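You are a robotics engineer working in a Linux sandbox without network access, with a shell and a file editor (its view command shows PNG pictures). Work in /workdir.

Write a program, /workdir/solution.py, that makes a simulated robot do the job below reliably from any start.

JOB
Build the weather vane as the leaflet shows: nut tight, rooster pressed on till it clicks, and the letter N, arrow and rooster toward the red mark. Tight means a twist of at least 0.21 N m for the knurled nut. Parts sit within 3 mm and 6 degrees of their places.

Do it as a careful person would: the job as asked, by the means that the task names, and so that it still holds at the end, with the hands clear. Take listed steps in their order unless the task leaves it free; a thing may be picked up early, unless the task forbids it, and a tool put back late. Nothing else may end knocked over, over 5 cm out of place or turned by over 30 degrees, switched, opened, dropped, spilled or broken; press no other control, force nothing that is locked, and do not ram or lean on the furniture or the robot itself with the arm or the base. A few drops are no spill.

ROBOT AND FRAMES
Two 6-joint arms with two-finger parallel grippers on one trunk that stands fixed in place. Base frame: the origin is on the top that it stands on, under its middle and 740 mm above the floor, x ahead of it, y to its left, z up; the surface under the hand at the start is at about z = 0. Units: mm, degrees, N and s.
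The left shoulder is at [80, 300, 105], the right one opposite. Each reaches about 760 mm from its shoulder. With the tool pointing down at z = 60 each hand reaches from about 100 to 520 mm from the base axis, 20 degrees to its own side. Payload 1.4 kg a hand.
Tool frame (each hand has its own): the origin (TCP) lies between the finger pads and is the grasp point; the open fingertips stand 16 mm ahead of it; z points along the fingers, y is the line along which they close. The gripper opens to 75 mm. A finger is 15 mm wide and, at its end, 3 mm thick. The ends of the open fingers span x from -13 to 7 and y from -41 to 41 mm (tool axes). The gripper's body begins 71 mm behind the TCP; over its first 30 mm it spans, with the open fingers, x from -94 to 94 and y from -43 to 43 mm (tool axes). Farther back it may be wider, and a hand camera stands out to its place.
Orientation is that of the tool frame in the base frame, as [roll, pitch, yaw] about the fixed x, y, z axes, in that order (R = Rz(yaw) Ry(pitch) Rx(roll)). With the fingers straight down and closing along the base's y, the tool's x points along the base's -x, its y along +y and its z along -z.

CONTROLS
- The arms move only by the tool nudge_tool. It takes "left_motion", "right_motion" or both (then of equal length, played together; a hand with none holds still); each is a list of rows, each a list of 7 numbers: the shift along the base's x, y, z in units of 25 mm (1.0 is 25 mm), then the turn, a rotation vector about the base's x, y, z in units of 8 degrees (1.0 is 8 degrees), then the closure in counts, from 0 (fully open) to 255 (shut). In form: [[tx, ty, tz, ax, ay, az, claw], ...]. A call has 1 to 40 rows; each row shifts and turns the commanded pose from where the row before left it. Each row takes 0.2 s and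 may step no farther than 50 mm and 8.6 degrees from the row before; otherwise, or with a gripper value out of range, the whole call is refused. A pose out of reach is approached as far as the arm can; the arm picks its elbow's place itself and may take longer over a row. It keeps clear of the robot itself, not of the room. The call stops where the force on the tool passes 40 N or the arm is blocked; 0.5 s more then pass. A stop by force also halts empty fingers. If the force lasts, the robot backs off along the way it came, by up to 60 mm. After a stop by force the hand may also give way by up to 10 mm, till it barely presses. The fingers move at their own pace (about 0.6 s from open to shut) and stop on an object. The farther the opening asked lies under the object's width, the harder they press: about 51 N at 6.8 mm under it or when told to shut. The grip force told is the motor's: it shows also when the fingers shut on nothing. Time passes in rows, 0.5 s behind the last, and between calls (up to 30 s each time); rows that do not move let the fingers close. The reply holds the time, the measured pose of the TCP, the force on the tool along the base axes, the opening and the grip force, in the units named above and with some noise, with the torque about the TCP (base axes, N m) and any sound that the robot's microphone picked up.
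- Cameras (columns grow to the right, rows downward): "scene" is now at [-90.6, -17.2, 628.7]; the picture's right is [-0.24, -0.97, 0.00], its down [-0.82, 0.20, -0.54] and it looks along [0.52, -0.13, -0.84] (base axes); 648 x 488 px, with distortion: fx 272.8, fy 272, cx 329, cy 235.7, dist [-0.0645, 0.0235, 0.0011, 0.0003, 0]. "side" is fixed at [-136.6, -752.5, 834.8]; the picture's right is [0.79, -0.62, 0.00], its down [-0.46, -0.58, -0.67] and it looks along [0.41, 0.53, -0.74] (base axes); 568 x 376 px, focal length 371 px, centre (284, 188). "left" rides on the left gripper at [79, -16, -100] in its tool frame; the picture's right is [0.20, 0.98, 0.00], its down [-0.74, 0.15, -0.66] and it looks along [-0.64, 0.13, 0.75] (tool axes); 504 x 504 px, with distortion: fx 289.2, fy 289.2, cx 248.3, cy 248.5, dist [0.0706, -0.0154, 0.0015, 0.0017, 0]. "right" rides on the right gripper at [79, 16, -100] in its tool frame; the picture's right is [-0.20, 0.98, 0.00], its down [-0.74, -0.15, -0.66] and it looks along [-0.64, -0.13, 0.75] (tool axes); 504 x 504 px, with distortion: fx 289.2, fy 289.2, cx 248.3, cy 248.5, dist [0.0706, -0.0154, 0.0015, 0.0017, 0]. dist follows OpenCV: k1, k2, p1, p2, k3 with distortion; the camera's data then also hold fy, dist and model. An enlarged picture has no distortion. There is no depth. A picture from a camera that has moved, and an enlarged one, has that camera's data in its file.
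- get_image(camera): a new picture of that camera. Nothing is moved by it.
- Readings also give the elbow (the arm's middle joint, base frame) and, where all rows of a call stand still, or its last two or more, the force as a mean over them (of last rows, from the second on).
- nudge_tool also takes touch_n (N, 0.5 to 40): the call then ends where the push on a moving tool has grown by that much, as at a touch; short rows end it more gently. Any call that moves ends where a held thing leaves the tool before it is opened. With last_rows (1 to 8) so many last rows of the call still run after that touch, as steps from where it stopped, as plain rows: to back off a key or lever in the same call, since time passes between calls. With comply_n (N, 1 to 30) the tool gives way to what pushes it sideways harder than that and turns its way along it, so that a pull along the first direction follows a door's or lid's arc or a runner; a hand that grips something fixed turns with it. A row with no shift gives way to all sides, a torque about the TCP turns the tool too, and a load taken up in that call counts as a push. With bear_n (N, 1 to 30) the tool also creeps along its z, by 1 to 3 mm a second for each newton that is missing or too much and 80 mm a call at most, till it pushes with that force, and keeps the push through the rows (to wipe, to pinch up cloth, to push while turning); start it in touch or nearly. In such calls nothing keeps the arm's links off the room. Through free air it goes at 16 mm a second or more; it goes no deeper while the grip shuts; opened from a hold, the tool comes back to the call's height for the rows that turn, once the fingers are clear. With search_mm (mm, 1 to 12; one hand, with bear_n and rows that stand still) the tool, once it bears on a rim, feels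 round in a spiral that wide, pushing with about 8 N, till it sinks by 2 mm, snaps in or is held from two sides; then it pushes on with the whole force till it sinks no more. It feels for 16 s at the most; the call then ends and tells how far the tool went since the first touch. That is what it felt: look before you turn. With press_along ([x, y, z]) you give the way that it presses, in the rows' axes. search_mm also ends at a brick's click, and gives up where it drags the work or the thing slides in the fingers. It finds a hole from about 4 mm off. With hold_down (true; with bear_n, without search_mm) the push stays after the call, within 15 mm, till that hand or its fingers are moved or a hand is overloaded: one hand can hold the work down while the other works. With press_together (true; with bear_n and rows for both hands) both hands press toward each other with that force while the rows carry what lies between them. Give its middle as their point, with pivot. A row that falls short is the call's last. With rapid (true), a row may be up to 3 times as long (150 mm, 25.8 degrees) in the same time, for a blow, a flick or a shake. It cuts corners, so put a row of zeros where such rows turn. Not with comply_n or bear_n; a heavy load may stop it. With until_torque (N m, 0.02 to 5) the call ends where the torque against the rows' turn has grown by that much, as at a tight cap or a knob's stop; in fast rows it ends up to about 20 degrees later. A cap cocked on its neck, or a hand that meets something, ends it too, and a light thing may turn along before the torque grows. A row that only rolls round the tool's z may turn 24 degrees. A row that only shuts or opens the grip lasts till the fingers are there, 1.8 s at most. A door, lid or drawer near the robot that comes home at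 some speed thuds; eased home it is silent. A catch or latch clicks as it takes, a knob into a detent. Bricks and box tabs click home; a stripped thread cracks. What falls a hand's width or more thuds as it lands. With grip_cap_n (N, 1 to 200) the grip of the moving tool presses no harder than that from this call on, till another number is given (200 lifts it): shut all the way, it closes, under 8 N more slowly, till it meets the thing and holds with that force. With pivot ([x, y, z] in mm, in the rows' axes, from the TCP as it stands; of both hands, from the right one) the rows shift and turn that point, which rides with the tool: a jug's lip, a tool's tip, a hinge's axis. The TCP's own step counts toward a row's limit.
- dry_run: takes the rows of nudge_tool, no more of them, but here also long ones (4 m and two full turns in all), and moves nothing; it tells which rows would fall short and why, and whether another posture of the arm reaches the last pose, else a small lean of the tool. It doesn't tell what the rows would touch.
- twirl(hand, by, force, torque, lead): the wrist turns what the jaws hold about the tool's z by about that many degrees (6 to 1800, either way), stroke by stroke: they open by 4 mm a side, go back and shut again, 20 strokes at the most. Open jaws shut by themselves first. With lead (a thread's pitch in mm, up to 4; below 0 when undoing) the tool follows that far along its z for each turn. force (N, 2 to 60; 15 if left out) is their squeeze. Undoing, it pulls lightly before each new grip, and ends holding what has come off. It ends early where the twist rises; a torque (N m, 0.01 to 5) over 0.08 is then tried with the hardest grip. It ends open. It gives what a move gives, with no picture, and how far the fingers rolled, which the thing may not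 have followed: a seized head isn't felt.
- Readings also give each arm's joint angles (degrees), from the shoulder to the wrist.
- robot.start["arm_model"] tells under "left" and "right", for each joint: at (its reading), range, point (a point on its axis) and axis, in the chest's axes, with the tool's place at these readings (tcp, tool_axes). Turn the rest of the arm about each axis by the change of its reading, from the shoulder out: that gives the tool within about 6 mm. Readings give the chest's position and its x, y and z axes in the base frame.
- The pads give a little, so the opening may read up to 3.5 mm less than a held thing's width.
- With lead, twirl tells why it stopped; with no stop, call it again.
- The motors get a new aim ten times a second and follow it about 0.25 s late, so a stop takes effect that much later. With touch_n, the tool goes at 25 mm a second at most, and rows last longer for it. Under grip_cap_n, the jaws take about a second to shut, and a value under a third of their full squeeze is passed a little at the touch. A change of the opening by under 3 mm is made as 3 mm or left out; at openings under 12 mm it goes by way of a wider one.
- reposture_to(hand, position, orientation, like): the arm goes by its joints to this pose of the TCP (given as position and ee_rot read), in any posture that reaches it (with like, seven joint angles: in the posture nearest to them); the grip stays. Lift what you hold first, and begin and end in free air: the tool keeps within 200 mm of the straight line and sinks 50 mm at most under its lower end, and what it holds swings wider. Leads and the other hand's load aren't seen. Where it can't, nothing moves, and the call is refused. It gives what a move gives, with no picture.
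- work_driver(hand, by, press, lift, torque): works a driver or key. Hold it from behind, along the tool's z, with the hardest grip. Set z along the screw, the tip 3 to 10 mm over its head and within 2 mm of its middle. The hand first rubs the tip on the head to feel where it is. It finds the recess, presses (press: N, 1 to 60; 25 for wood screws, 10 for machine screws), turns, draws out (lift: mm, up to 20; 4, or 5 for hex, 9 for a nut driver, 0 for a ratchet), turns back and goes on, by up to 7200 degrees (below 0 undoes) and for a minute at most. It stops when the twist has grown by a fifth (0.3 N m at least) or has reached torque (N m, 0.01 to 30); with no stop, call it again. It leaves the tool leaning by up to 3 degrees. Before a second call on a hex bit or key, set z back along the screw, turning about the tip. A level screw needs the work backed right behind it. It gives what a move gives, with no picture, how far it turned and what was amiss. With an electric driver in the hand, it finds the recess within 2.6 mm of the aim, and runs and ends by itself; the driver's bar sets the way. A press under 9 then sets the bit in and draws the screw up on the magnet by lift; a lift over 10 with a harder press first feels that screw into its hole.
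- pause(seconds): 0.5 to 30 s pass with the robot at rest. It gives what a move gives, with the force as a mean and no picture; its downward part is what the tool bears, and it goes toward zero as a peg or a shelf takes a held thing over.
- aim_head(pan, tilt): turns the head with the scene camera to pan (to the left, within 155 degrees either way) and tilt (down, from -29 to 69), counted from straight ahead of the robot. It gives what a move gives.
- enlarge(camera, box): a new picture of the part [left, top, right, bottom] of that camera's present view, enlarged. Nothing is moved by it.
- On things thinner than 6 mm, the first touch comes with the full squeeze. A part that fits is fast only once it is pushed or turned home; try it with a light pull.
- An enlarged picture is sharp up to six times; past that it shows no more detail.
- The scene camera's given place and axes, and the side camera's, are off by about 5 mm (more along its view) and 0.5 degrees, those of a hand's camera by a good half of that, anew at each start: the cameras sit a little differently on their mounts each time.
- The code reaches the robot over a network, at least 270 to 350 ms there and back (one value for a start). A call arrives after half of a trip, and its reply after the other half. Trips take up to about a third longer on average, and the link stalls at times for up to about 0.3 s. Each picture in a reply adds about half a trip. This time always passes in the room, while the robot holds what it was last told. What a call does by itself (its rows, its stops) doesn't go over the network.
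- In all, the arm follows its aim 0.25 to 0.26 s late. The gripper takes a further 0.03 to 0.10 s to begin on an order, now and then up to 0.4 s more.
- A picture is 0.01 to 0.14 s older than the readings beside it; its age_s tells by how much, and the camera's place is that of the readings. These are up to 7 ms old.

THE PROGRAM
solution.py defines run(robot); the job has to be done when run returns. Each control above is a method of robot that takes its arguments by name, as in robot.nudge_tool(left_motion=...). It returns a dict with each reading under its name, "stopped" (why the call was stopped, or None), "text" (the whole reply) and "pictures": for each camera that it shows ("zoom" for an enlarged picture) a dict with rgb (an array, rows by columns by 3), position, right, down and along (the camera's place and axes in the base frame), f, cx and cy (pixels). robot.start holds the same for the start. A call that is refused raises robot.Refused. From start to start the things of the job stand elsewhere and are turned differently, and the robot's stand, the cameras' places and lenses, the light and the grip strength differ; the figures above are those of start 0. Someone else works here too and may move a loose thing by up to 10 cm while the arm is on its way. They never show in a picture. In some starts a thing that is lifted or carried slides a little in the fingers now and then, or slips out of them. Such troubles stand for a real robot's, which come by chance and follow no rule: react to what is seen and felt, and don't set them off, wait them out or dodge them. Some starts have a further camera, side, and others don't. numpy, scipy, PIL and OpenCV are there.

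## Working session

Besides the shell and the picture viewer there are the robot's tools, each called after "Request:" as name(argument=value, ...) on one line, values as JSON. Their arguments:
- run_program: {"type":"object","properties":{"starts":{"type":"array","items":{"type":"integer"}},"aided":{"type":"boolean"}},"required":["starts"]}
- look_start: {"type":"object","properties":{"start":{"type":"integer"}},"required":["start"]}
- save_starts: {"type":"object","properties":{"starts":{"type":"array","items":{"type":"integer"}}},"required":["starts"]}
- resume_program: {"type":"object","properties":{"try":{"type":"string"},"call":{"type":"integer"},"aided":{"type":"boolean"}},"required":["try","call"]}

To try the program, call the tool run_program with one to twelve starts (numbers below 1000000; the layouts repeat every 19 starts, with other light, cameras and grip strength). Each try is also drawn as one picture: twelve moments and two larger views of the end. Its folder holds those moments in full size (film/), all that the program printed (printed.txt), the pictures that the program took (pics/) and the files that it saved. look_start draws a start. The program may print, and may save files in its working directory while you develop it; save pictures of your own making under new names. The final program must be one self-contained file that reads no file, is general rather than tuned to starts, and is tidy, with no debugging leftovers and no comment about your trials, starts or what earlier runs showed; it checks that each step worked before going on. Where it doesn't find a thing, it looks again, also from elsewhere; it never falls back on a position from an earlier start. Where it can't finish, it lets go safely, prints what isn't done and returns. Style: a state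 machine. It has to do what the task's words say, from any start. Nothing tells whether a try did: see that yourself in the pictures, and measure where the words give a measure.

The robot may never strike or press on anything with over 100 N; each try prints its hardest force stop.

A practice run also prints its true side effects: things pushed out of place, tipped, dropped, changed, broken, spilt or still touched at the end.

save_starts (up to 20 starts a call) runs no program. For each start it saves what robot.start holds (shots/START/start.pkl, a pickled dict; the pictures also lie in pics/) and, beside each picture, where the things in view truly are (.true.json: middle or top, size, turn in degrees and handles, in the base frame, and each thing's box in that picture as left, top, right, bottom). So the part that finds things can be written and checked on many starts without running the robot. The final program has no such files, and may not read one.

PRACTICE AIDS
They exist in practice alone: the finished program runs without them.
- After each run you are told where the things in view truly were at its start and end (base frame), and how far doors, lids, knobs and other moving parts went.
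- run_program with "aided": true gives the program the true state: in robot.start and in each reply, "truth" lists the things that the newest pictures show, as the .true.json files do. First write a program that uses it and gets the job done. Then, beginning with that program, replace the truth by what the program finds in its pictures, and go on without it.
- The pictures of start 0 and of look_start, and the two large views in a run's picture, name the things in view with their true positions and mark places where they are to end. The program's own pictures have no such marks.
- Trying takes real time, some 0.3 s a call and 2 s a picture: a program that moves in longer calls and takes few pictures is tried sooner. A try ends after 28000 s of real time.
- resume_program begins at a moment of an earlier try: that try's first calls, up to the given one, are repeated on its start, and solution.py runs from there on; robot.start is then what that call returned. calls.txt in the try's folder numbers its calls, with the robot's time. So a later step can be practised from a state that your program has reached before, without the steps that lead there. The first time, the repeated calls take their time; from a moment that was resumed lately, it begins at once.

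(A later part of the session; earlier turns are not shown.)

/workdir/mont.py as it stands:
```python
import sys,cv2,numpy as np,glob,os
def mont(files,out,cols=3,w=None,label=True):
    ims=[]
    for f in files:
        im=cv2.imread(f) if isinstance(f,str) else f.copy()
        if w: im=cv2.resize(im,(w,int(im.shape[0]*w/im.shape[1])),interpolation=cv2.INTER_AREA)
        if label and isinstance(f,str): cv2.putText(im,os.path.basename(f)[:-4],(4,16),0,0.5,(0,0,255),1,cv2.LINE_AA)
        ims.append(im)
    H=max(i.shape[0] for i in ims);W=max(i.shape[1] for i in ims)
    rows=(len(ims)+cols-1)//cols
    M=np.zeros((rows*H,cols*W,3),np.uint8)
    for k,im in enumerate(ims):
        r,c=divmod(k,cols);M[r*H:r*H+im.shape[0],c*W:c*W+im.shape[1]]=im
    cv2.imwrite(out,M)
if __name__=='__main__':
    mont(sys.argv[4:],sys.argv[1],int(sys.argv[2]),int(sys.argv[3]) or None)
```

View /workdir/v/a.png

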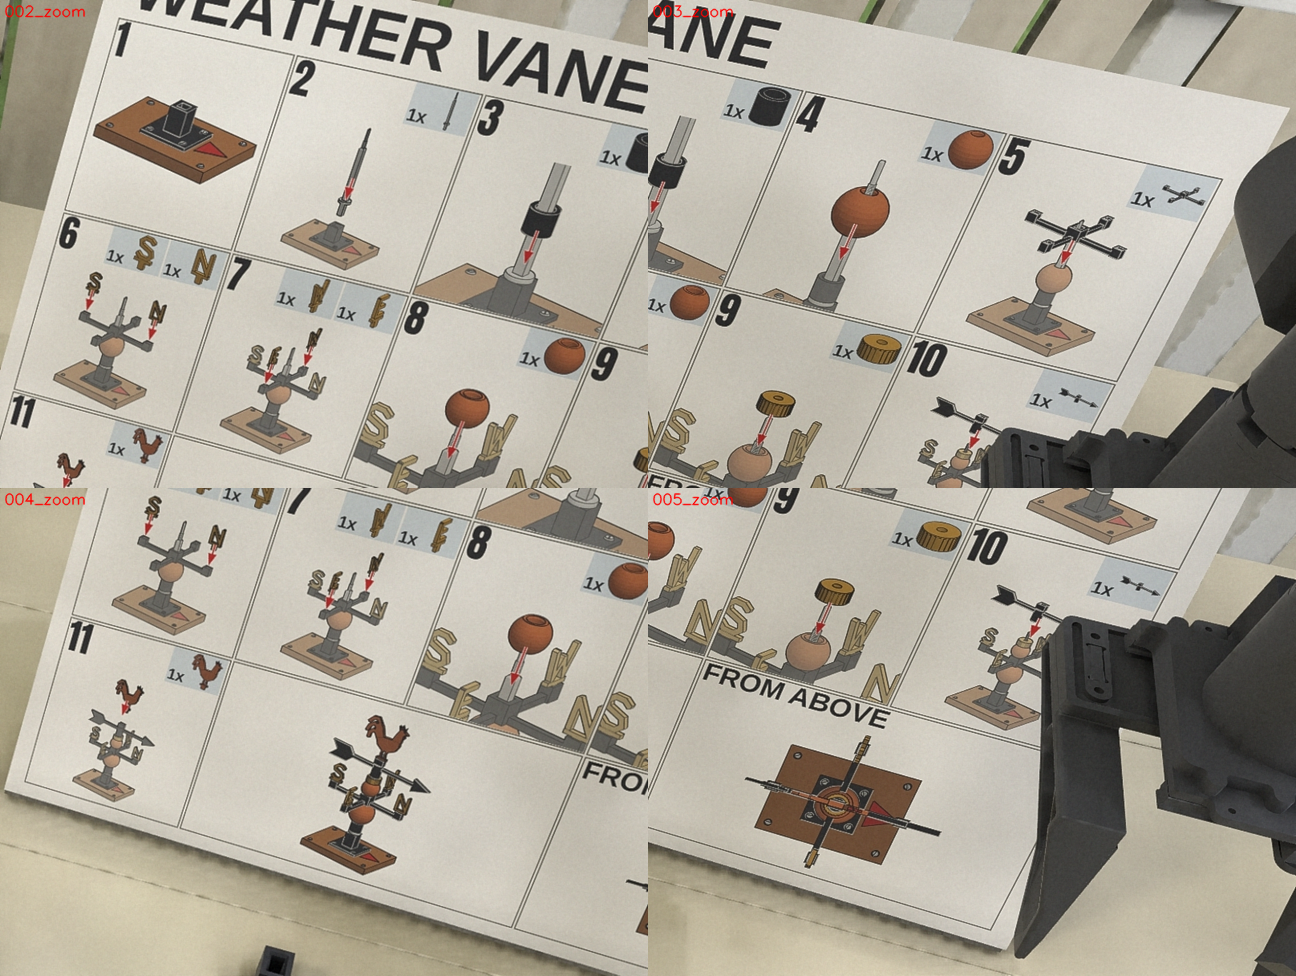

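View /workdir/v/b.png

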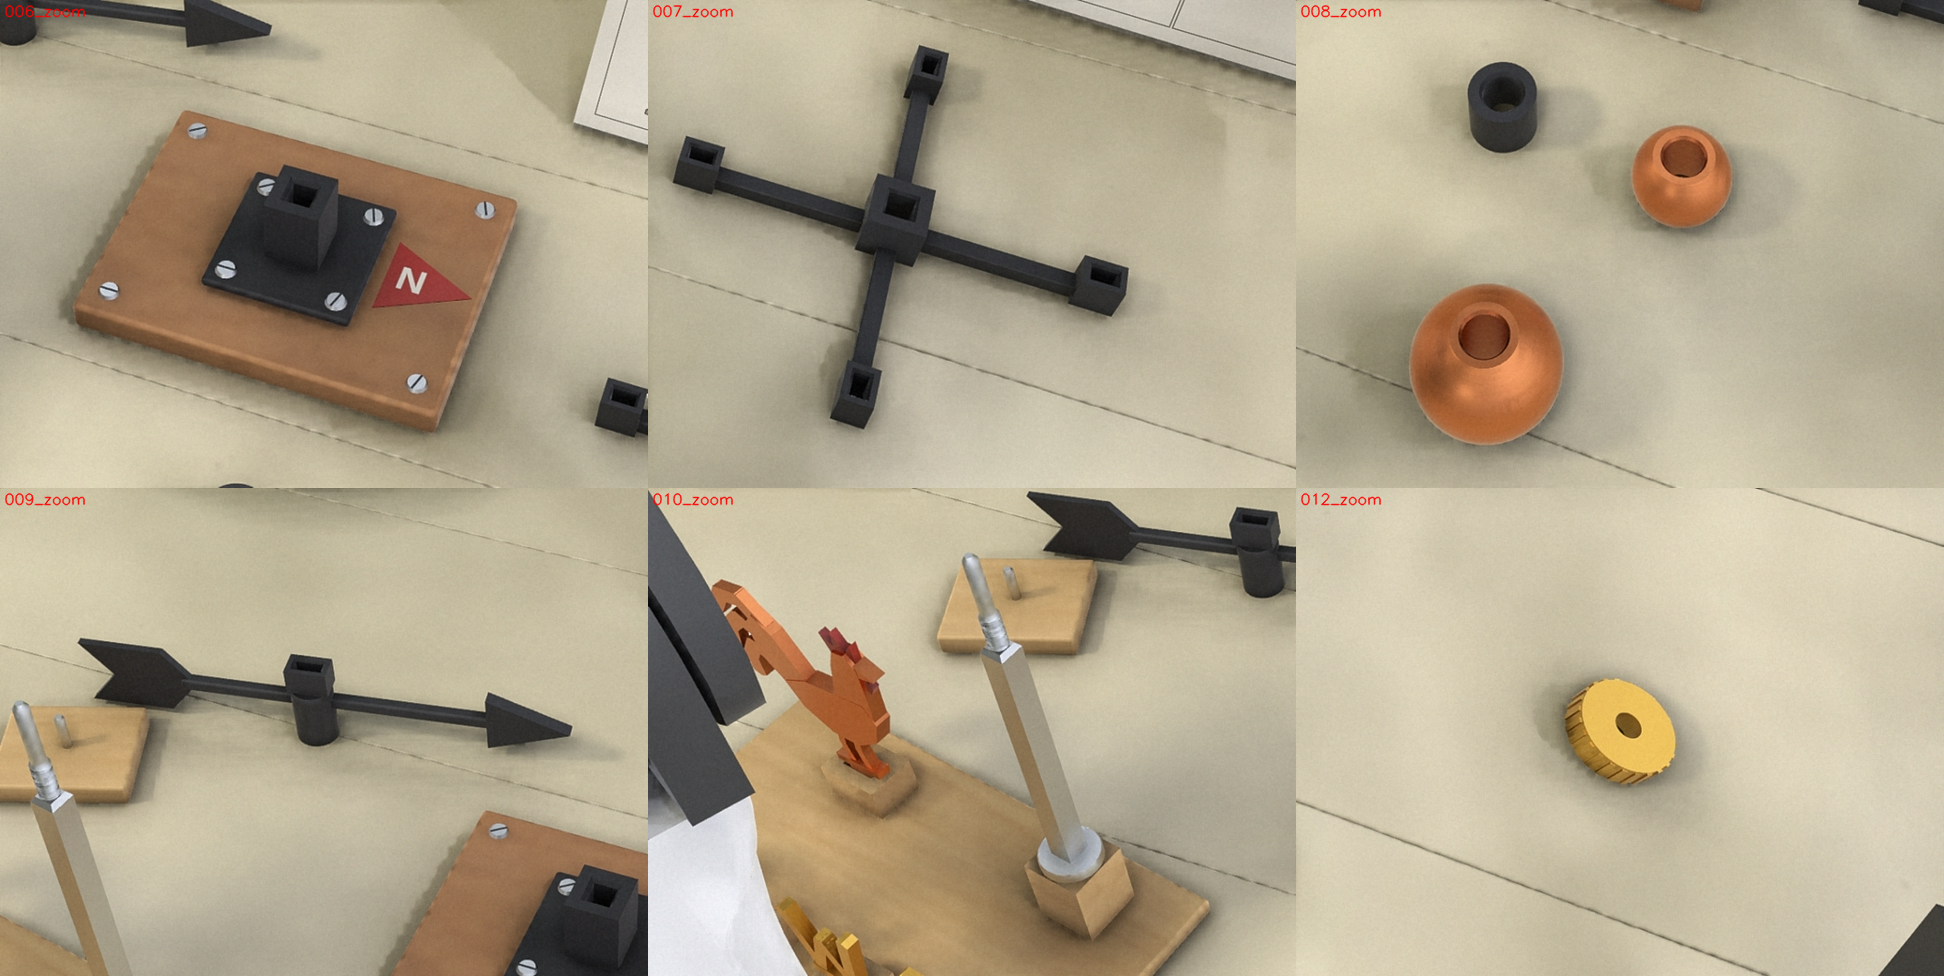

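```bash
cd /workdir; cat > solution.py <<'EOF'
import json,time,os,sys
import numpy as np
def show(tag,r,h='right'):
    print(tag,'t',r.get('t'),r.get(h+'_position'),r.get(h+'_ee_rot'),r.get(h+'_contact_force'),r.get(h+'_torque'),r.get(h+'_joint angles'),r.get(h+'_finger_gap'),r['stopped'],list(r.get('pictures',{})), round(time.time()-T0,1))
def run(robot):
    global T0
    T0=time.time()
    print(os.getcwd(),os.listdir('.'),os.path.exists('/workdir/mont.py'),os.cpu_count())
    show('start',robot.start)
    r=robot.nudge_tool(right_motion=[[0,0,0,0,0,0,0]]*2); show('zero',r); print(r['text']); print(r.keys())
    r=robot.nudge_tool(right_motion=[[0,0,0,0,0,0,0]]*2); show('zero',r)
    r=robot.nudge_tool(right_motion=[[-1,0,0,0,0,0,0]]*4); show('-100x',r)
    r=robot.nudge_tool(right_motion=[[0,0,0,0,0,0,0]]*2); show('zero',r)
    for i in range(6):
        r=robot.nudge_tool(right_motion=[[0,0.04,0,0,0,0,0]]); show('+1y',r)
    for i in range(6):
        r=robot.nudge_tool(right_motion=[[0,-0.04,0,0,0,0,0]]); show('-1y',r)
    for i in range(6):
        r=robot.nudge_tool(right_motion=[[0,0,0.04,0,0,0,0]]); show('+1z',r)
    for i in range(6):
        r=robot.nudge_tool(right_motion=[[0.04,0,0,0,0,0,0]]); show('+1x',r)
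    r=robot.dry_run(right_motion=[[0,0,4,0,0,0,0]]); print(r['text'])
    r=robot.pause(seconds=2); show('pause',r); print(r['text'])
    r=robot.reposture_to(hand='right',position=[350,-300,250],orientation=[180,-30,180]); show('repost',r); print(r['text'])
    r=robot.get_image(camera='right'); show('img',r); print(r['text'])
    r=robot.reposture_to(hand='right',position=[400,-300,250],orientation=[180,30,180]); show('repost',r); print(r['text'])
    r=robot.get_image(camera='right'); show('img',r); print(r['text'])
    r=robot.aim_head(pan=-20,tilt=45); show('head',r); print(r['text'])
EOF
```

```text
(no output)
```

Request:
run_program(starts=[7])

```text
start 7: the program crashed; ended at 35 s after 31 calls; force stops 0; side effects: none; picture: runs/003_start7/film.png
truly, at the start (base frame, mm): vane mast middle [268.0, 372.0, 115.0], turned -101.0 degrees; spacer sleeve middle [247.0, 175.0, 13.0], turned 52.0 degrees; large copper ball middle [140.0, 139.0, 25.0], turned -111.0 degrees; compass cross middle [361.0, -42.0, 12.0], turned -90.0 degrees; north letter middle [200.0, 497.0, 41.0], turned -101.0 degrees; east letter middle [178.0, 379.0, 41.0], turned -101.0 degrees; south letter middle [211.0, 556.0, 41.0], turned -101.0 degrees; west letter middle [189.0, 438.0, 41.0], turned -101.0 degrees; small copper ball middle [241.0, 97.0, 16.0], turned 46.0 degrees; vane arrow middle [490.0, 387.0, 23.0], turned -80.0 degrees; knurled nut middle [191.0, -235.0, 7.0], turned 118.0 degrees; copper rooster middle [294.0, 509.0, 70.0], turned -101.0 degrees; letter holder middle [239.0, 459.0, 22.0], turned -101.0 degrees; weather vane leaflet middle [606.0, -110.0, 133.0], turned -93.0 degrees; arrow stand middle [424.0, 503.0, 16.0], turned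 -71.0 degrees
truly, at the end (base frame, mm): vane mast middle [268.0, 372.0, 115.0], turned -101.0 degrees; spacer sleeve middle [247.0, 175.0, 13.0], turned 52.0 degrees; large copper ball middle [140.0, 139.0, 25.0], turned -111.0 degrees; compass cross middle [361.0, -42.0, 12.0], turned -90.0 degrees; north letter middle [200.0, 497.0, 41.0], turned -101.0 degrees; east letter middle [178.0, 379.0, 41.0], turned -101.0 degrees; south letter middle [211.0, 556.0, 41.0], turned -101.0 degrees; west letter middle [189.0, 438.0, 41.0], turned -101.0 degrees; small copper ball middle [241.0, 97.0, 16.0], turned 46.0 degrees; vane arrow middle [490.0, 387.0, 23.0], turned -80.0 degrees; knurled nut middle [191.0, -235.0, 7.0], turned 118.0 degrees; copper rooster middle [294.0, 509.0, 70.0], turned -101.0 degrees; letter holder middle [239.0, 459.0, 22.0], turned -101.0 degrees; arrow stand middle [424.0, 503.0, 16.0], turned -71.0 degrees; weather vane leaflet middle [606.0, -110.0, 133.0], turned -93.0 degrees
3, 2.5, 0.0, 99.2, 78.2, 89.9, 0.3] 75.0 None [] 17.9
+1x t 28.3 [301.3, -298.4, 137.4] [179.9, 0.1, -180.0] [-1.0, -0.4, -1.9] [0.02, -0.03, -0.01] [0.2, 2.8, 0.0, 98.9, 78.2, 89.9, 0.3] 75.0 None [] 18.9
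+1x t 29.3 [302.4, -298.2, 137.5] [179.9, 0.1, -180.0] [-1.6, -0.1, -0.5] [-0.03, -0.03, -0.02] [0.3, 3.0, 0.0, 98.7, 78.2, 89.9, 0.3] 75.0 None [] 19.4
+1x t 30.4 [303.5, -298.4, 137.3] [179.9, 0.2, -180.0] [-1.1, -0.3, -1.0] [-0.01, 0.02, -0.04] [0.2, 3.2, 0.0, 98.4, 78.2, 89.9, 0.3] 75.0 None [] 20.1
+1x t 31.4 [304.1, -298.1, 136.6] [179.9, 0.1, -180.0] [-1.3, 0.2, -0.6] [-0.02, 0.02, -0.03] [0.3, 3.4, 0.0, 98.4, 78.0, 89.9, 0.3] 75.0 None [] 20.7
right hand would fall short: row 1 (row 1: joint 4 at its end (1 is at the shoulder); short by 59.0 mm and 0.0 degrees; no clear posture reaches the last pose from here; it does with the tool turned by [0.0, -15.0, 0.0] degrees about the base axes)
pause t 34.7 [304.2, -298.1, 136.7] [179.9, 0.1, -180.0] [-0.9, -0.5, 0.3] [0.02, 0.07, -0.02] [0.3, 3.4, 0.0, 98.4, 78.0, 89.9, 0.3] 75.0 None [] 22.6
t: 34.7
left_position: [158.1, 539.5, 132.0]
left_ee_rot: [179.6, -0.3, -179.8]
left_contact_force: [1.4, -0.4, 0.0]
left_mean force: [-0.1, 0.05, -0.06]
left_torque: [-0.01, 0.02, 0.02]
left_finger_gap: 75.0
left_finger_force: 0.2
left_joint angles: [-59.0, 1.2, 0.0, 101.9, 76.7, 90.5, -58.8]
left_elbow: [73.1, 322.1, 369.0]
right_position: [304.2, -298.1, 136.7]
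right_ee_rot: [179.9, 0.1, -180.0]
right_contact_force: [-0.9, -0.5, 0.3]
right_mean force: [-1.17, 0.09, -0.24]
right_torque: [0.02, 0.07, -0.02]
right_finger_gap: 75.0
right_finger_force: 0.0
right_joint angles: [0.3, 3.4, 0.0, 98.4, 78.0, 89.9, 0.3]
right_elbow: [95.8, -300.1, 368.9]
chest position: [-0.0, 0.1, 105.0]
chest axes: [[1.0, 0.0, 0.0], [0.0, 1.0, 0.0], [0.0, 0.0, 1.0]]
head pan, tilt: [20.4, 51.0]
Traceback (most recent call last):
  File "solution.py", line 24, in run
    r=robot.reposture_to(hand='right',position=[350,-300,250],orientation=[180,-30,180]); show('repost',r); print(r['text'])
Refused: it found no way there; nothing moved
```

```bash
cd /workdir; cat runs/003*/printed.txt
```

```text
/workdir/runs/003_start7 ['.link', 'solution.py', 'printed.txt', 'pics'] True 2
start t 0.0 [398.7, -297.9, 130.9] [179.9, 0.1, 180.0] [0.7, -0.6, -0.8] [-0.04, -0.01, 0.0] [0.3, 24.9, 0.0, 72.7, 82.2, 89.9, 0.3] 75.0 None ['scene', 'right', 'left', 'side'] 0.0
zero t 1.1 [398.7, -297.8, 130.9] [179.9, 0.1, 180.0] [0.4, 0.4, -0.3] [-0.02, 0.0, 0.0] [0.3, 24.9, 0.0, 72.7, 82.2, 89.9, 0.3] 75.0 None [] 0.7
t: 1.1
left_position: [158.1, 539.6, 132.0]
left_ee_rot: [179.6, -0.3, -179.8]
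left_contact_force: [-0.3, 0.9, -0.5]
left_mean force: [0.17, 0.05, 0.53]
left_torque: [0.0, -0.02, -0.03]
left_finger_gap: 75.0
left_finger_force: 0.0
left_joint angles: [-59.0, 1.2, 0.0, 101.9, 76.7, 90.5, -58.8]
left_elbow: [73.1, 322.1, 369.0]
right_position: [398.7, -297.8, 130.9]
right_ee_rot: [179.9, 0.1, 180.0]
right_contact_force: [0.4, 0.4, -0.3]
right_mean force: [-0.17, 0.13, -0.26]
right_torque: [-0.02, 0.0, 0.0]
right_finger_gap: 75.0
right_finger_force: 0.0
right_joint angles: [0.3, 24.9, 0.0, 72.7, 82.2, 89.9, 0.3]
right_elbow: [190.9, -299.0, 344.0]
right joints allow a turn about the tool's z of: [120.0, -120.0]
chest position: [-0.0, 0.1, 105.0]
chest axes: [[1.0, 0.0, 0.0], [0.0, 1.0, 0.0], [0.0, 0.0, 1.0]]
head pan, tilt: [20.4, 51.0]
dict_keys(['stopped', 'text', 't', 'left_position', 'left_ee_rot', 'left_contact_force', 'left_mean force', 'left_torque', 'left_finger_gap', 'left_finger_force', 'left_joint angles', 'left_elbow', 'right_position', 'right_ee_rot', 'right_contact_force', 'right_mean force', 'right_torque', 'right_finger_gap', 'right_finger_force', 'right_joint angles', 'right_elbow', "right joints allow a turn about the tool's z of", 'chest position', 'chest axes', 'head pan, tilt', 'pictures'])
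zero t 2.4 [398.7, -297.8, 130.9] [179.9, 0.1, 180.0] [-1.1, -0.8, -0.7] [-0.01, 0.0, 0.01] [0.3, 24.9, 0.0, 72.7, 82.2, 89.9, 0.3] 75.0 None [] 1.5
-100x t 4.2 [298.0, -297.8, 132.8] [179.9, 0.0, -179.9] [2.6, 0.3, 1.3] [0.0, 0.0, 0.0] [0.4, 2.1, 0.0, 100.6, 77.2, 89.9, 0.3] 75.0 None [] 2.6
zero t 5.5 [297.8, -297.8, 132.8] [179.9, -0.1, -179.9] [1.2, -0.5, 0.9] [-0.02, 0.01, 0.02] [0.4, 2.1, 0.0, 100.7, 77.3, 89.9, 0.3] 75.0 None [] 3.5
+1y t 6.6 [298.0, -296.7, 131.9] [179.9, 0.0, -179.9] [1.3, -0.5, 1.1] [-0.04, -0.01, 0.02] [0.6, 2.1, 0.0, 100.8, 77.0, 89.9, 0.5] 75.0 None [] 4.5
+1y t 7.7 [297.9, -295.7, 132.2] [179.8, 0.0, -179.9] [2.6, -0.7, 0.4] [-0.01, 0.02, 0.03] [0.8, 2.1, 0.0, 100.8, 77.1, 89.8, 0.7] 75.0 None [] 5.1
+1y t 8.7 [298.0, -294.6, 131.2] [179.8, 0.0, -179.9] [1.2, -0.6, 1.3] [0.03, 0.05, 0.03] [1.0, 2.1, 0.0, 101.1, 76.8, 89.8, 0.9] 75.0 None [] 5.7
+1y t 9.8 [297.6, -293.7, 131.2] [179.8, 0.0, -179.9] [-0.1, 0.0, 0.0] [-0.02, -0.01, -0.01] [1.2, 2.1, 0.0, 101.1, 76.8, 89.8, 1.1] 75.0 None [] 6.4
+1y t 10.9 [297.6, -293.7, 131.2] [179.8, 0.0, -179.9] [1.2, -0.1, 0.2] [-0.04, 0.01, 0.02] [1.2, 2.1, 0.0, 101.1, 76.8, 89.8, 1.1] 75.0 None [] 6.9
+1y t 12.0 [297.9, -292.7, 131.9] [179.8, 0.0, -179.9] [-0.3, -0.6, -0.8] [0.01, 0.01, 0.01] [1.4, 2.1, 0.0, 101.0, 76.9, 89.8, 1.3] 75.0 None [] 7.8
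-1y t 13.2 [298.0, -292.7, 131.9] [179.8, 0.1, -179.9] [0.0, -0.5, -0.7] [0.0, 0.0, -0.01] [1.4, 2.1, 0.0, 101.0, 76.9, 89.8, 1.3] 75.0 None [] 8.5
-1y t 14.3 [297.9, -293.7, 131.7] [179.8, 0.1, 179.9] [-0.3, 0.7, 0.4] [0.0, -0.01, 0.0] [1.2, 2.1, 0.0, 101.0, 76.9, 89.8, 1.3] 75.0 None [] 9.1
-1y t 15.4 [298.2, -294.1, 131.6] [179.8, 0.1, 179.9] [-1.2, 0.5, -0.3] [0.02, 0.01, -0.01] [1.1, 2.1, 0.0, 101.0, 76.9, 89.8, 1.2] 75.0 None [] 9.8
-1y t 16.5 [298.0, -295.3, 131.7] [179.8, 0.1, 179.9] [-1.0, 0.7, 0.5] [0.01, 0.01, -0.02] [0.8, 2.1, 0.0, 100.9, 76.9, 89.8, 1.0] 75.0 None [] 10.5
-1y t 17.6 [298.3, -296.9, 131.8] [179.9, 0.1, 179.9] [-1.8, 0.3, -0.6] [0.0, -0.02, -0.01] [0.5, 2.1, 0.0, 100.9, 76.9, 89.9, 0.6] 75.0 None [] 11.6
-1y t 18.6 [298.2, -297.6, 131.6] [179.9, 0.1, 179.9] [-1.1, 0.7, -1.1] [-0.01, 0.02, 0.02] [0.4, 2.1, 0.0, 100.9, 76.9, 89.9, 0.5] 75.0 None [] 12.2
+1z t 19.7 [297.6, -297.7, 132.4] [179.9, 0.1, 179.9] [0.9, -0.2, 0.1] [0.01, -0.03, -0.02] [0.4, 2.0, 0.0, 100.9, 77.0, 89.9, 0.5] 75.0 None [] 12.9
+1z t 20.8 [298.1, -298.4, 133.7] [179.9, 0.2, 179.9] [-0.9, -0.1, -1.3] [-0.02, 0.0, 0.03] [0.2, 2.0, 0.0, 100.6, 77.2, 89.9, 0.3] 75.0 None [] 13.6
+1z t 21.9 [298.9, -298.9, 135.1] [179.9, 0.2, 179.9] [-1.8, -0.5, -1.2] [-0.01, 0.0, 0.01] [0.1, 2.1, 0.0, 100.1, 77.5, 89.9, 0.2] 75.0 None [] 14.2
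+1z t 22.9 [299.2, -298.6, 136.2] [179.9, 0.2, 180.0] [-1.2, 0.5, -0.2] [0.02, 0.01, -0.03] [0.2, 2.2, 0.0, 99.8, 77.7, 89.9, 0.2] 75.0 None [] 15.3
+1z t 24.0 [298.6, -298.8, 136.6] [179.9, 0.1, 179.9] [-0.2, -0.1, -1.1] [0.0, 0.02, 0.03] [0.2, 2.1, 0.0, 99.8, 78.0, 89.9, 0.2] 75.0 None [] 15.9
+1z t 25.0 [298.6, -297.9, 137.1] [179.9, 0.1, -179.9] [-0.1, 0.1, -0.6] [0.04, 0.02, 0.01] [0.4, 2.1, 0.0, 99.6, 78.1, 89.9, 0.3] 75.0 None [] 16.6
+1x t 26.1 [299.6, -298.4, 137.7] [179.9, 0.2, -180.0] [-2.4, -0.6, -0.2] [0.02, 0.01, 0.0] [0.2, 2.2, 0.0, 99.4, 78.1, 89.9, 0.3] 75.0 None [] 17.2
+1x t 27.1 [300.3, -297.8, 137.4] [179.9, 0.2, -180.0] [-0.7, -0.1, -0.7] [0.01, 0.01, 0.0] [0.3, 2.5, 0.0, 99.2, 78.2, 89.9, 0.3] 75.0 None [] 17.9
+1x t 28.3 [301.3, -298.4, 137.4] [179.9, 0.1, -180.0] [-1.0, -0.4, -1.9] [0.02, -0.03, -0.01] [0.2, 2.8, 0.0, 98.9, 78.2, 89.9, 0.3] 75.0 None [] 18.9
+1x t 29.3 [302.4, -298.2, 137.5] [179.9, 0.1, -180.0] [-1.6, -0.1, -0.5] [-0.03, -0.03, -0.02] [0.3, 3.0, 0.0, 98.7, 78.2, 89.9, 0.3] 75.0 None [] 19.4
+1x t 30.4 [303.5, -298.4, 137.3] [179.9, 0.2, -180.0] [-1.1, -0.3, -1.0] [-0.01, 0.02, -0.04] [0.2, 3.2, 0.0, 98.4, 78.2, 89.9, 0.3] 75.0 None [] 20.1
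+1x t 31.4 [304.1, -298.1, 136.6] [179.9, 0.1, -180.0] [-1.3, 0.2, -0.6] [-0.02, 0.02, -0.03] [0.3, 3.4, 0.0, 98.4, 78.0, 89.9, 0.3] 75.0 None [] 20.7
right hand would fall short: row 1 (row 1: joint 4 at its end (1 is at the shoulder); short by 59.0 mm and 0.0 degrees; no clear posture reaches the last pose from here; it does with the tool turned by [0.0, -15.0, 0.0] degrees about the base axes)
pause t 34.7 [304.2, -298.1, 136.7] [179.9, 0.1, -180.0] [-0.9, -0.5, 0.3] [0.02, 0.07, -0.02] [0.3, 3.4, 0.0, 98.4, 78.0, 89.9, 0.3] 75.0 None [] 22.6
t: 34.7
left_position: [158.1, 539.5, 132.0]
left_ee_rot: [179.6, -0.3, -179.8]
left_contact_force: [1.4, -0.4, 0.0]
left_mean force: [-0.1, 0.05, -0.06]
left_torque: [-0.01, 0.02, 0.02]
left_finger_gap: 75.0
left_finger_force: 0.2
left_joint angles: [-59.0, 1.2, 0.0, 101.9, 76.7, 90.5, -58.8]
left_elbow: [73.1, 322.1, 369.0]
right_position: [304.2, -298.1, 136.7]
right_ee_rot: [179.9, 0.1, -180.0]
right_contact_force: [-0.9, -0.5, 0.3]
right_mean force: [-1.17, 0.09, -0.24]
right_torque: [0.02, 0.07, -0.02]
right_finger_gap: 75.0
right_finger_force: 0.0
right_joint angles: [0.3, 3.4, 0.0, 98.4, 78.0, 89.9, 0.3]
right_elbow: [95.8, -300.1, 368.9]
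chest position: [-0.0, 0.1, 105.0]
chest axes: [[1.0, 0.0, 0.0], [0.0, 1.0, 0.0], [0.0, 0.0, 1.0]]
head pan, tilt: [20.4, 51.0]
Traceback (most recent call last):
  File "solution.py", line 24, in run
    r=robot.reposture_to(hand='right',position=[350,-300,250],orientation=[180,-30,180]); show('repost',r); print(r['text'])
Refused: it found no way there; nothing moved
```

```bash
cd /workdir; mkdir -p dev; cat > dev/kin.py <<'EOF'
import numpy as np
from scipy.spatial.transform import Rotation as Rot
D=np.pi/180
def rx(a):
    c,s=np.cos(a*D),np.sin(a*D);return np.array([[1,0,0],[0,c,-s],[0,s,c]])
def ry(a):
    c,s=np.cos(a*D),np.sin(a*D);return np.array([[c,0,s],[0,1,0],[-s,0,c]])
def rz(a):
    c,s=np.cos(a*D),np.sin(a*D);return np.array([[c,-s,0],[s,c,0],[0,0,1]])
def T(R=np.eye(3),p=(0,0,0)):
    M=np.eye(4);M[:3,:3]=R;M[:3,3]=p;return M
def inv(M): return T(M[:3,:3].T,-M[:3,:3].T@M[:3,3])
def rotvec(R): return Rot.from_matrix(R).as_rotvec()/D
def rv(v): return Rot.from_rotvec(np.asarray(v,float)*D).as_matrix()
def rpy(R): return Rot.from_matrix(R).as_euler('xyz',degrees=True)
def from_rpy(a): return rz(a[2])@ry(a[1])@rx(a[0])
R0=np.diag([-1.,1,-1])
SG={'right':1,'left':-1}
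def to_a(h,q):
    s=SG[h];return np.array([s*q[0],q[1],q[3],q[4],-s*(q[5]-90),-s*q[6]])
def to_q(h,a):
    s=SG[h];return [s*a[0],a[1],0,a[2],a[3],90-s*a[4],-s*a[5]]
L6,LT,OX=73.9,166.3,44.0
def fk(h,a):
    o=np.array([60,-300*SG[h],105.]);A=rz(a[0])
    p=o+A@[20,0,0]+A@ry(a[1])@[0,0,264]+A@ry(a[1]+a[2])@[-60,0,245]
    B=A@ry(a[1]+a[2]+a[3]-180);p=p+B@[0,0,-L6]
    R=B@rx(a[4])@rz(a[5])@R0
    return T(R,p+R@[OX,0,LT])
def lim(h):
    return np.array([[-148,173] if h=='right' else [-173,148],[-88,118],[2,175],[-88,88],[-88,88],[-118,118]],float)
def ik(h,M):
    R=M[:3,:3];w=M[:3,3]-R@[OX,0,LT]-[60,-300*SG[h],105.]
    a1=np.arctan2(w[1],w[0])/D
    Q=rz(-a1)@R@R0
    b=np.arcsin(np.clip(-Q[1,2],-1,1))/D;t=np.arctan2(Q[0,2],Q[2,2])/D;c=np.arctan2(Q[1,0],Q[1,1])/D
    v=np.array([np.hypot(w[0],w[1])-20,0,w[2]])-ry(t)@[0,0,-L6]
    d=np.hypot(v[0],v[2]);l2=np.hypot(60,245)
    ce=(d*d-264**2-l2**2)/(2*264*l2)
    if abs(ce)>1: return None
    e=np.arccos(ce)
    a2=(np.arctan2(v[0],v[2])-np.arctan2(l2*np.sin(e),264+l2*ce))/D
    a3=e/D+np.arctan2(60,245)/D
    return np.array([a1,a2,a3,t+180-a2-a3,b,c])
def margin(h,a):
    if a is None: return -99
    L=lim(h);return min((a-L[:,0]).min(),(L[:,1]-a).min())
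def tool(p,yaw=0,tilt=0):
    return T(rz(yaw)@ry(-tilt)@R0,p)
def read(r,h): return T(from_rpy(r[h+'_ee_rot']),r[h+'_position'])
EOF
cat > dev/mv.py <<'EOF'
import numpy as np
from kin import *
class Mv:
    def __init__(s,robot):
        s.r=robot;s.last=robot.start;s.claw={'left':0,'right':0}
    def pose(s,h): return read(s.last,h)
    def rows(s,h,Ms,**kw):
        cur=s.pose(h);rows=[]
        for M in Ms:
            rows.append(list((M[:3,3]-cur[:3,3])/25)+list(rotvec(M[:3,:3]@cur[:3,:3].T)/8)+[s.claw[h]]);cur=M
        rows=[[float(x) for x in r] for r in rows]
        for i in range(0,len(rows),40):
            s.last=s.r.nudge_tool(**{h+'_motion':rows[i:i+40]},**kw)
            if s.last['stopped']: print('STOP',s.last['stopped']);break
        return s.last
    def line(s,h,M,mm=25,deg=6,**kw):
        c=s.pose(h);dp=M[:3,3]-c[:3,3];dr=rotvec(M[:3,:3]@c[:3,:3].T)
        n=int(max(1,np.ceil(np.linalg.norm(dp)/mm),np.ceil(np.linalg.norm(dr)/deg)))
        return s.rows(h,[T(rv(dr*k/n)@c[:3,:3],c[:3,3]+dp*k/n) for k in range(1,n+1)],**kw)
    def joint(s,h,M):
        a0=ik(h,s.pose(h));a1=ik(h,M)
        assert margin(h,a1)>0,(h,a1)
        n=2
        while 1:
            Ms=[fk(h,a0+(a1-a0)*k/n) for k in range(n+1)]
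            if max(max(np.linalg.norm(A[:3,3]-B[:3,3])/40,np.linalg.norm(rotvec(A[:3,:3]@B[:3,:3].T))/7.5) for A,B in zip(Ms,Ms[1:]))<1: break
            n+=1
        return s.rows(h,Ms[1:])
    def grip(s,h,c,n=4,**kw):
        s.claw[h]=c;s.last=s.r.nudge_tool(**{h+'_motion':[[0,0,0,0,0,0,c]]*n},**kw);return s.last
def project(c,P):
    P=np.atleast_2d(P)-np.array(c['position']);z=P@np.array(c['along']);x=P@np.array(c['right'])/z;y=P@np.array(c['down'])/z
    if 'dist' in c:
        k1,k2,p1,p2,k3=c['dist'];r2=x*x+y*y;g=1+k1*r2+k2*r2**2+k3*r2**3
        x,y=x*g+2*p1*x*y+p2*(r2+2*x*x),y*g+p1*(r2+2*y*y)+2*p2*x*y
    return np.c_[c['f']*x+c['cx'],c.get('fy',c['f'])*y+c['cy']]
EOF
cat > dev/t1.py <<'EOF'
import pickle,numpy as np
from kin import *
np.set_printoptions(precision=1,suppress=True,linewidth=200)
for s in (0,3,7):
    d=pickle.load(open(f'../shots/{s}/start.pkl','rb'))
    for h in SG:
        a=to_a(h,d[h+'_joint angles']);M=fk(h,a);Rd=read(d,h)
        print(M[:3,3]-Rd[:3,3],rotvec(M[:3,:3]@Rd[:3,:3].T),ik(h,Rd)-a)
# highest TCP over the base for tilt (+: camera low) and heading relative to the arm's radial direction
for r in (250,350,450,550):
    print('r',r,'columns: yaw 0,30,60,90,120,150,180')
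    for tilt in (-60,-45,-30,-15,0,15,30,45,60):
        row=[]
        for yaw in (0,30,60,90,120,150,180):
            zs=[z for z in range(0,420,5) if margin('right',ik('right',tool([60+r,-300,z],yaw,tilt)))>1]
            row.append(f'{min(zs):3d}-{max(zs):3d}' if zs else '   -   ')
        print(f'{tilt:4d}',' '.join(row))
EOF
cd dev; python3 t1.py
```

```text
[ 0.2 -0.1  0.1] [-0.   0.  -0.1] [ 0.  -0.1  0.1 -0.1  0.   0.1]
[-0.1  0.   0. ] [-0.  0. -0.] [-0.  0. -0.  0.  0.  0.]
[-0.1 -0.5 -0.5] [0.  0.1 0. ] [ 0.1 -0.1 -0.   0.  -0.  -0.1]
[0.2 0.3 0. ] [-0.  0.  0.] [-0.1 -0.   0.1 -0.   0.   0.1]
[0.1 0.2 0.3] [ 0.  -0.1  0. ] [-0.   0.1 -0.   0.1 -0.   0. ]
[ 0.3 -0.3 -0.1] [-0.  -0.1  0. ] [ 0.   0.  -0.   0.   0.1 -0. ]
r 250 columns: yaw 0,30,60,90,120,150,180
 -60    -       -       -      0-100   0-220    -       -   
 -45    -       -      0- 60   0-135   0-225    -       -   
 -30   0- 50   0- 65   0-105   0-155   0-215    -       -   
 -15   0-115   0-120   0-140   0-170   0-200    -       -   
   0   0-170   0-175   0-175   0-175   0-170    -       -   
  15   0-230   0-225   0-200   0-165    -       -       -   
  30   0-300   0-275   0-220   0-150    -       -       -   
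  45   0-370   0-335   0-230   0-115    -       -       -   
  60  25-415   0-400   0-220    -       -       -       -   
r 350 columns: yaw 0,30,60,90,120,150,180
 -60    -       -       -      0- 75   0-305    -       -   
 -45    -       -       -      0-125   0-270    -       -   
 -30    -       -      0- 50   0-145   0-240    -       -   
 -15   0- 55   0- 70   0-110   0-155   0-205    -       -   
   0   0-140   0-145   0-150   0-160   0-165    -       -   
  15   0-220   0-210   0-190   0-155    -       -       -   
  30   0-295   0-275   0-220   0-140    -       -       -   
  45   0-370   0-345   0-255   0-110    -       -       -   
  60   0-415   0-415   0-285    -       -       -       -   
r 450 columns: yaw 0,30,60,90,120,150,180
 -60    -       -       -       -      0-325    -       -   
 -45    -       -       -      0- 55   0-265    -       -   
 -30    -       -       -      0- 85   0-220    -       -   
 -15    -       -      0-  0   0- 95   0-170    -       -   
   0   0- 45   0- 55   0- 75   0-100   0-120    -       -   
  15   0-160   0-150   0-130   0- 95    -       -       -   
  30   0-250   0-235   0-175   0- 80    -       -       -   
  45   0-330   0-305   0-225   0- 55    -       -       -   
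  60   0-400   0-375   0-275    -       -       -       -   
r 550 columns: yaw 0,30,60,90,120,150,180
 -60    -       -       -       -      0-255    -       -   
 -45    -       -       -       -      0-190    -       -   
 -30    -       -       -       -      0-125    -       -   
 -15    -       -       -       -      0- 55    -       -   
   0    -       -       -       -       -       -       -   
  15    -       -       -       -       -       -       -   
  30   0-130   0-105   0- 25    -       -       -       -   
  45   0-240   0-210   0-105    -       -       -       -   
  60   0-330   0-300   0-175    -       -       -       -   
```

```bash
cd /workdir; cat > solution.py <<'EOF'
import sys;sys.path.insert(0,'/workdir/dev')
from mv import *
import pickle
def run(robot):
    m=Mv(robot);log=[]
    cam={'scene':robot.start['pictures']['scene']}
    def zoom(name,P,w,tag=''):
        c=cam[name];u=project(c,P)[0];H,W=c['rgb'].shape[:2];h=w*H/W
        x=min(max(u[0]-w/2,0),W-w);y=min(max(u[1]-h/2,0),H-h)
        r=robot.enlarge(camera=name,box=[x,y,x+w,y+h]);log.append((tag,r['pictures']['zoom'],{k:v for k,v in m.last.items() if k!='pictures'}))
    def img(name,tag=''):
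        r=robot.get_image(camera=name);cam[name]=r['pictures'][name];log.append((tag,cam[name],{k:v for k,v in m.last.items() if k!='pictures'}))
    m.joint('right',tool([400,-250,230],10,33))
    m.joint('right',tool([400,-100,260],5,36));img('right')
    for b in ([60,0,280,220],[224,0,444,220],[150,20,280,150],[250,20,380,150]):
        r=robot.enlarge(camera='right',box=b)
    # gripper views
    r=robot.aim_head(pan=-10,tilt=38);m.last=r;img('scene')
    for p,y,t in (([350,-50,300],90,55),([330,-50,300],80,80),([400,-150,330],20,70),([380,-120,260],150,-40)):
        M=tool(p,y,t)
        if margin('right',ik('right',M))<0: print('no',p,y,t,ik('right',M));continue
        m.joint('right',M);print(m.last['right_position'],m.last['right_ee_rot'])
        zoom('scene',M[:3,3]+M[:3,:3]@[-10,0,-80],200)
    pickle.dump(log,open('log.pkl','wb'))
EOF
cd dev; python3 -c "
from kin import *
for p,y,t in (([350,-50,300],90,55),([330,-50,300],80,80),([400,-150,330],20,70),([380,-120,260],150,-40),([400,-100,260],5,36)): print(ik('right',tool(p,y,t)).round())"
```

```text
[26. 10. 63. 75. 48. 50.]
[ 22. -17. 112.  14.  57.  16.]
[ 26. -20. 100.  30.  -6.  -2.]
[ 52.  10.  78.  85. -39. 101.]
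[ 35.  13.  62.  73. -17. -25.]
```

Request:
run_program(starts=[7], aided=true)

```text
start 7: the program ran to its end; ended at 24 s after 17 calls; force stops 0; side effects: none; picture: runs/004_start7/film.png
truly, at the start (base frame, mm): vane mast middle [268.0, 372.0, 115.0], turned -101.0 degrees; spacer sleeve middle [247.0, 175.0, 13.0], turned 52.0 degrees; large copper ball middle [140.0, 139.0, 25.0], turned -111.0 degrees; compass cross middle [361.0, -42.0, 12.0], turned -90.0 degrees; north letter middle [200.0, 497.0, 41.0], turned -101.0 degrees; east letter middle [178.0, 379.0, 41.0], turned -101.0 degrees; south letter middle [211.0, 556.0, 41.0], turned -101.0 degrees; west letter middle [189.0, 438.0, 41.0], turned -101.0 degrees; small copper ball middle [241.0, 97.0, 16.0], turned 46.0 degrees; vane arrow middle [490.0, 387.0, 23.0], turned -80.0 degrees; knurled nut middle [191.0, -235.0, 7.0], turned 118.0 degrees; copper rooster middle [294.0, 509.0, 70.0], turned -101.0 degrees; letter holder middle [239.0, 459.0, 22.0], turned -101.0 degrees; weather vane leaflet middle [606.0, -110.0, 133.0], turned -93.0 degrees; arrow stand middle [424.0, 503.0, 16.0], turned -71.0 degrees
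truly, at the end (base frame, mm): vane mast middle [268.0, 372.0, 115.0], turned -101.0 degrees; spacer sleeve middle [247.0, 175.0, 13.0], turned 52.0 degrees; large copper ball middle [140.0, 139.0, 25.0], turned -111.0 degrees; compass cross middle [361.0, -42.0, 12.0], turned -90.0 degrees; north letter middle [200.0, 497.0, 41.0], turned -101.0 degrees; east letter middle [178.0, 379.0, 41.0], turned -101.0 degrees; south letter middle [211.0, 556.0, 41.0], turned -101.0 degrees; west letter middle [189.0, 438.0, 41.0], turned -101.0 degrees; small copper ball middle [241.0, 97.0, 16.0], turned 46.0 degrees; vane arrow middle [490.0, 387.0, 23.0], turned -80.0 degrees; knurled nut middle [191.0, -235.0, 7.0], turned 118.0 degrees; copper rooster middle [294.0, 509.0, 70.0], turned -101.0 degrees; letter holder middle [239.0, 459.0, 22.0], turned -101.0 degrees; weather vane leaflet middle [606.0, -110.0, 133.0], turned -93.0 degrees; arrow stand middle [424.0, 503.0, 16.0], turned -71.0 degrees
[349.9, -54.2, 297.1] [179.9, 55.1, -90.7]
[332.0, -49.7, 301.9] [-179.7, 79.8, -99.7]
[398.6, -148.8, 331.8] [-179.8, 69.9, -159.5]
[379.1, -121.5, 257.1] [-179.6, -39.5, -30.3]
```

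```bash
cd /workdir; R=$(ls -d runs/* | tail -1); echo $R; cat $R/printed.txt; ls $R/pics/*.png | tr '\n' ' '; python3 mont.py v/a.png 2 0 $(ls $R/pics/*zoom.png | head -4); python3 mont.py v/b.png 2 0 $(ls $R/pics/*zoom.png | tail -4)
```

```text
runs/004_start7
[349.9, -54.2, 297.1] [179.9, 55.1, -90.7]
[332.0, -49.7, 301.9] [-179.7, 79.8, -99.7]
[398.6, -148.8, 331.8] [-179.8, 69.9, -159.5]
[379.1, -121.5, 257.1] [-179.6, -39.5, -30.3]
runs/004_start7/pics/000_left.png runs/004_start7/pics/000_right.png runs/004_start7/pics/000_scene.png runs/004_start7/pics/000_side.png runs/004_start7/pics/003_right.png runs/004_start7/pics/004_zoom.png runs/004_start7/pics/005_zoom.png runs/004_start7/pics/007_zoom.png runs/004_start7/pics/008_zoom.png runs/004_start7/pics/010_scene.png runs/004_start7/pics/012_zoom.png runs/004_start7/pics/015_zoom.png runs/004_start7/pics/017_zoom.png runs/004_start7/pics/020_zoom.png 
```

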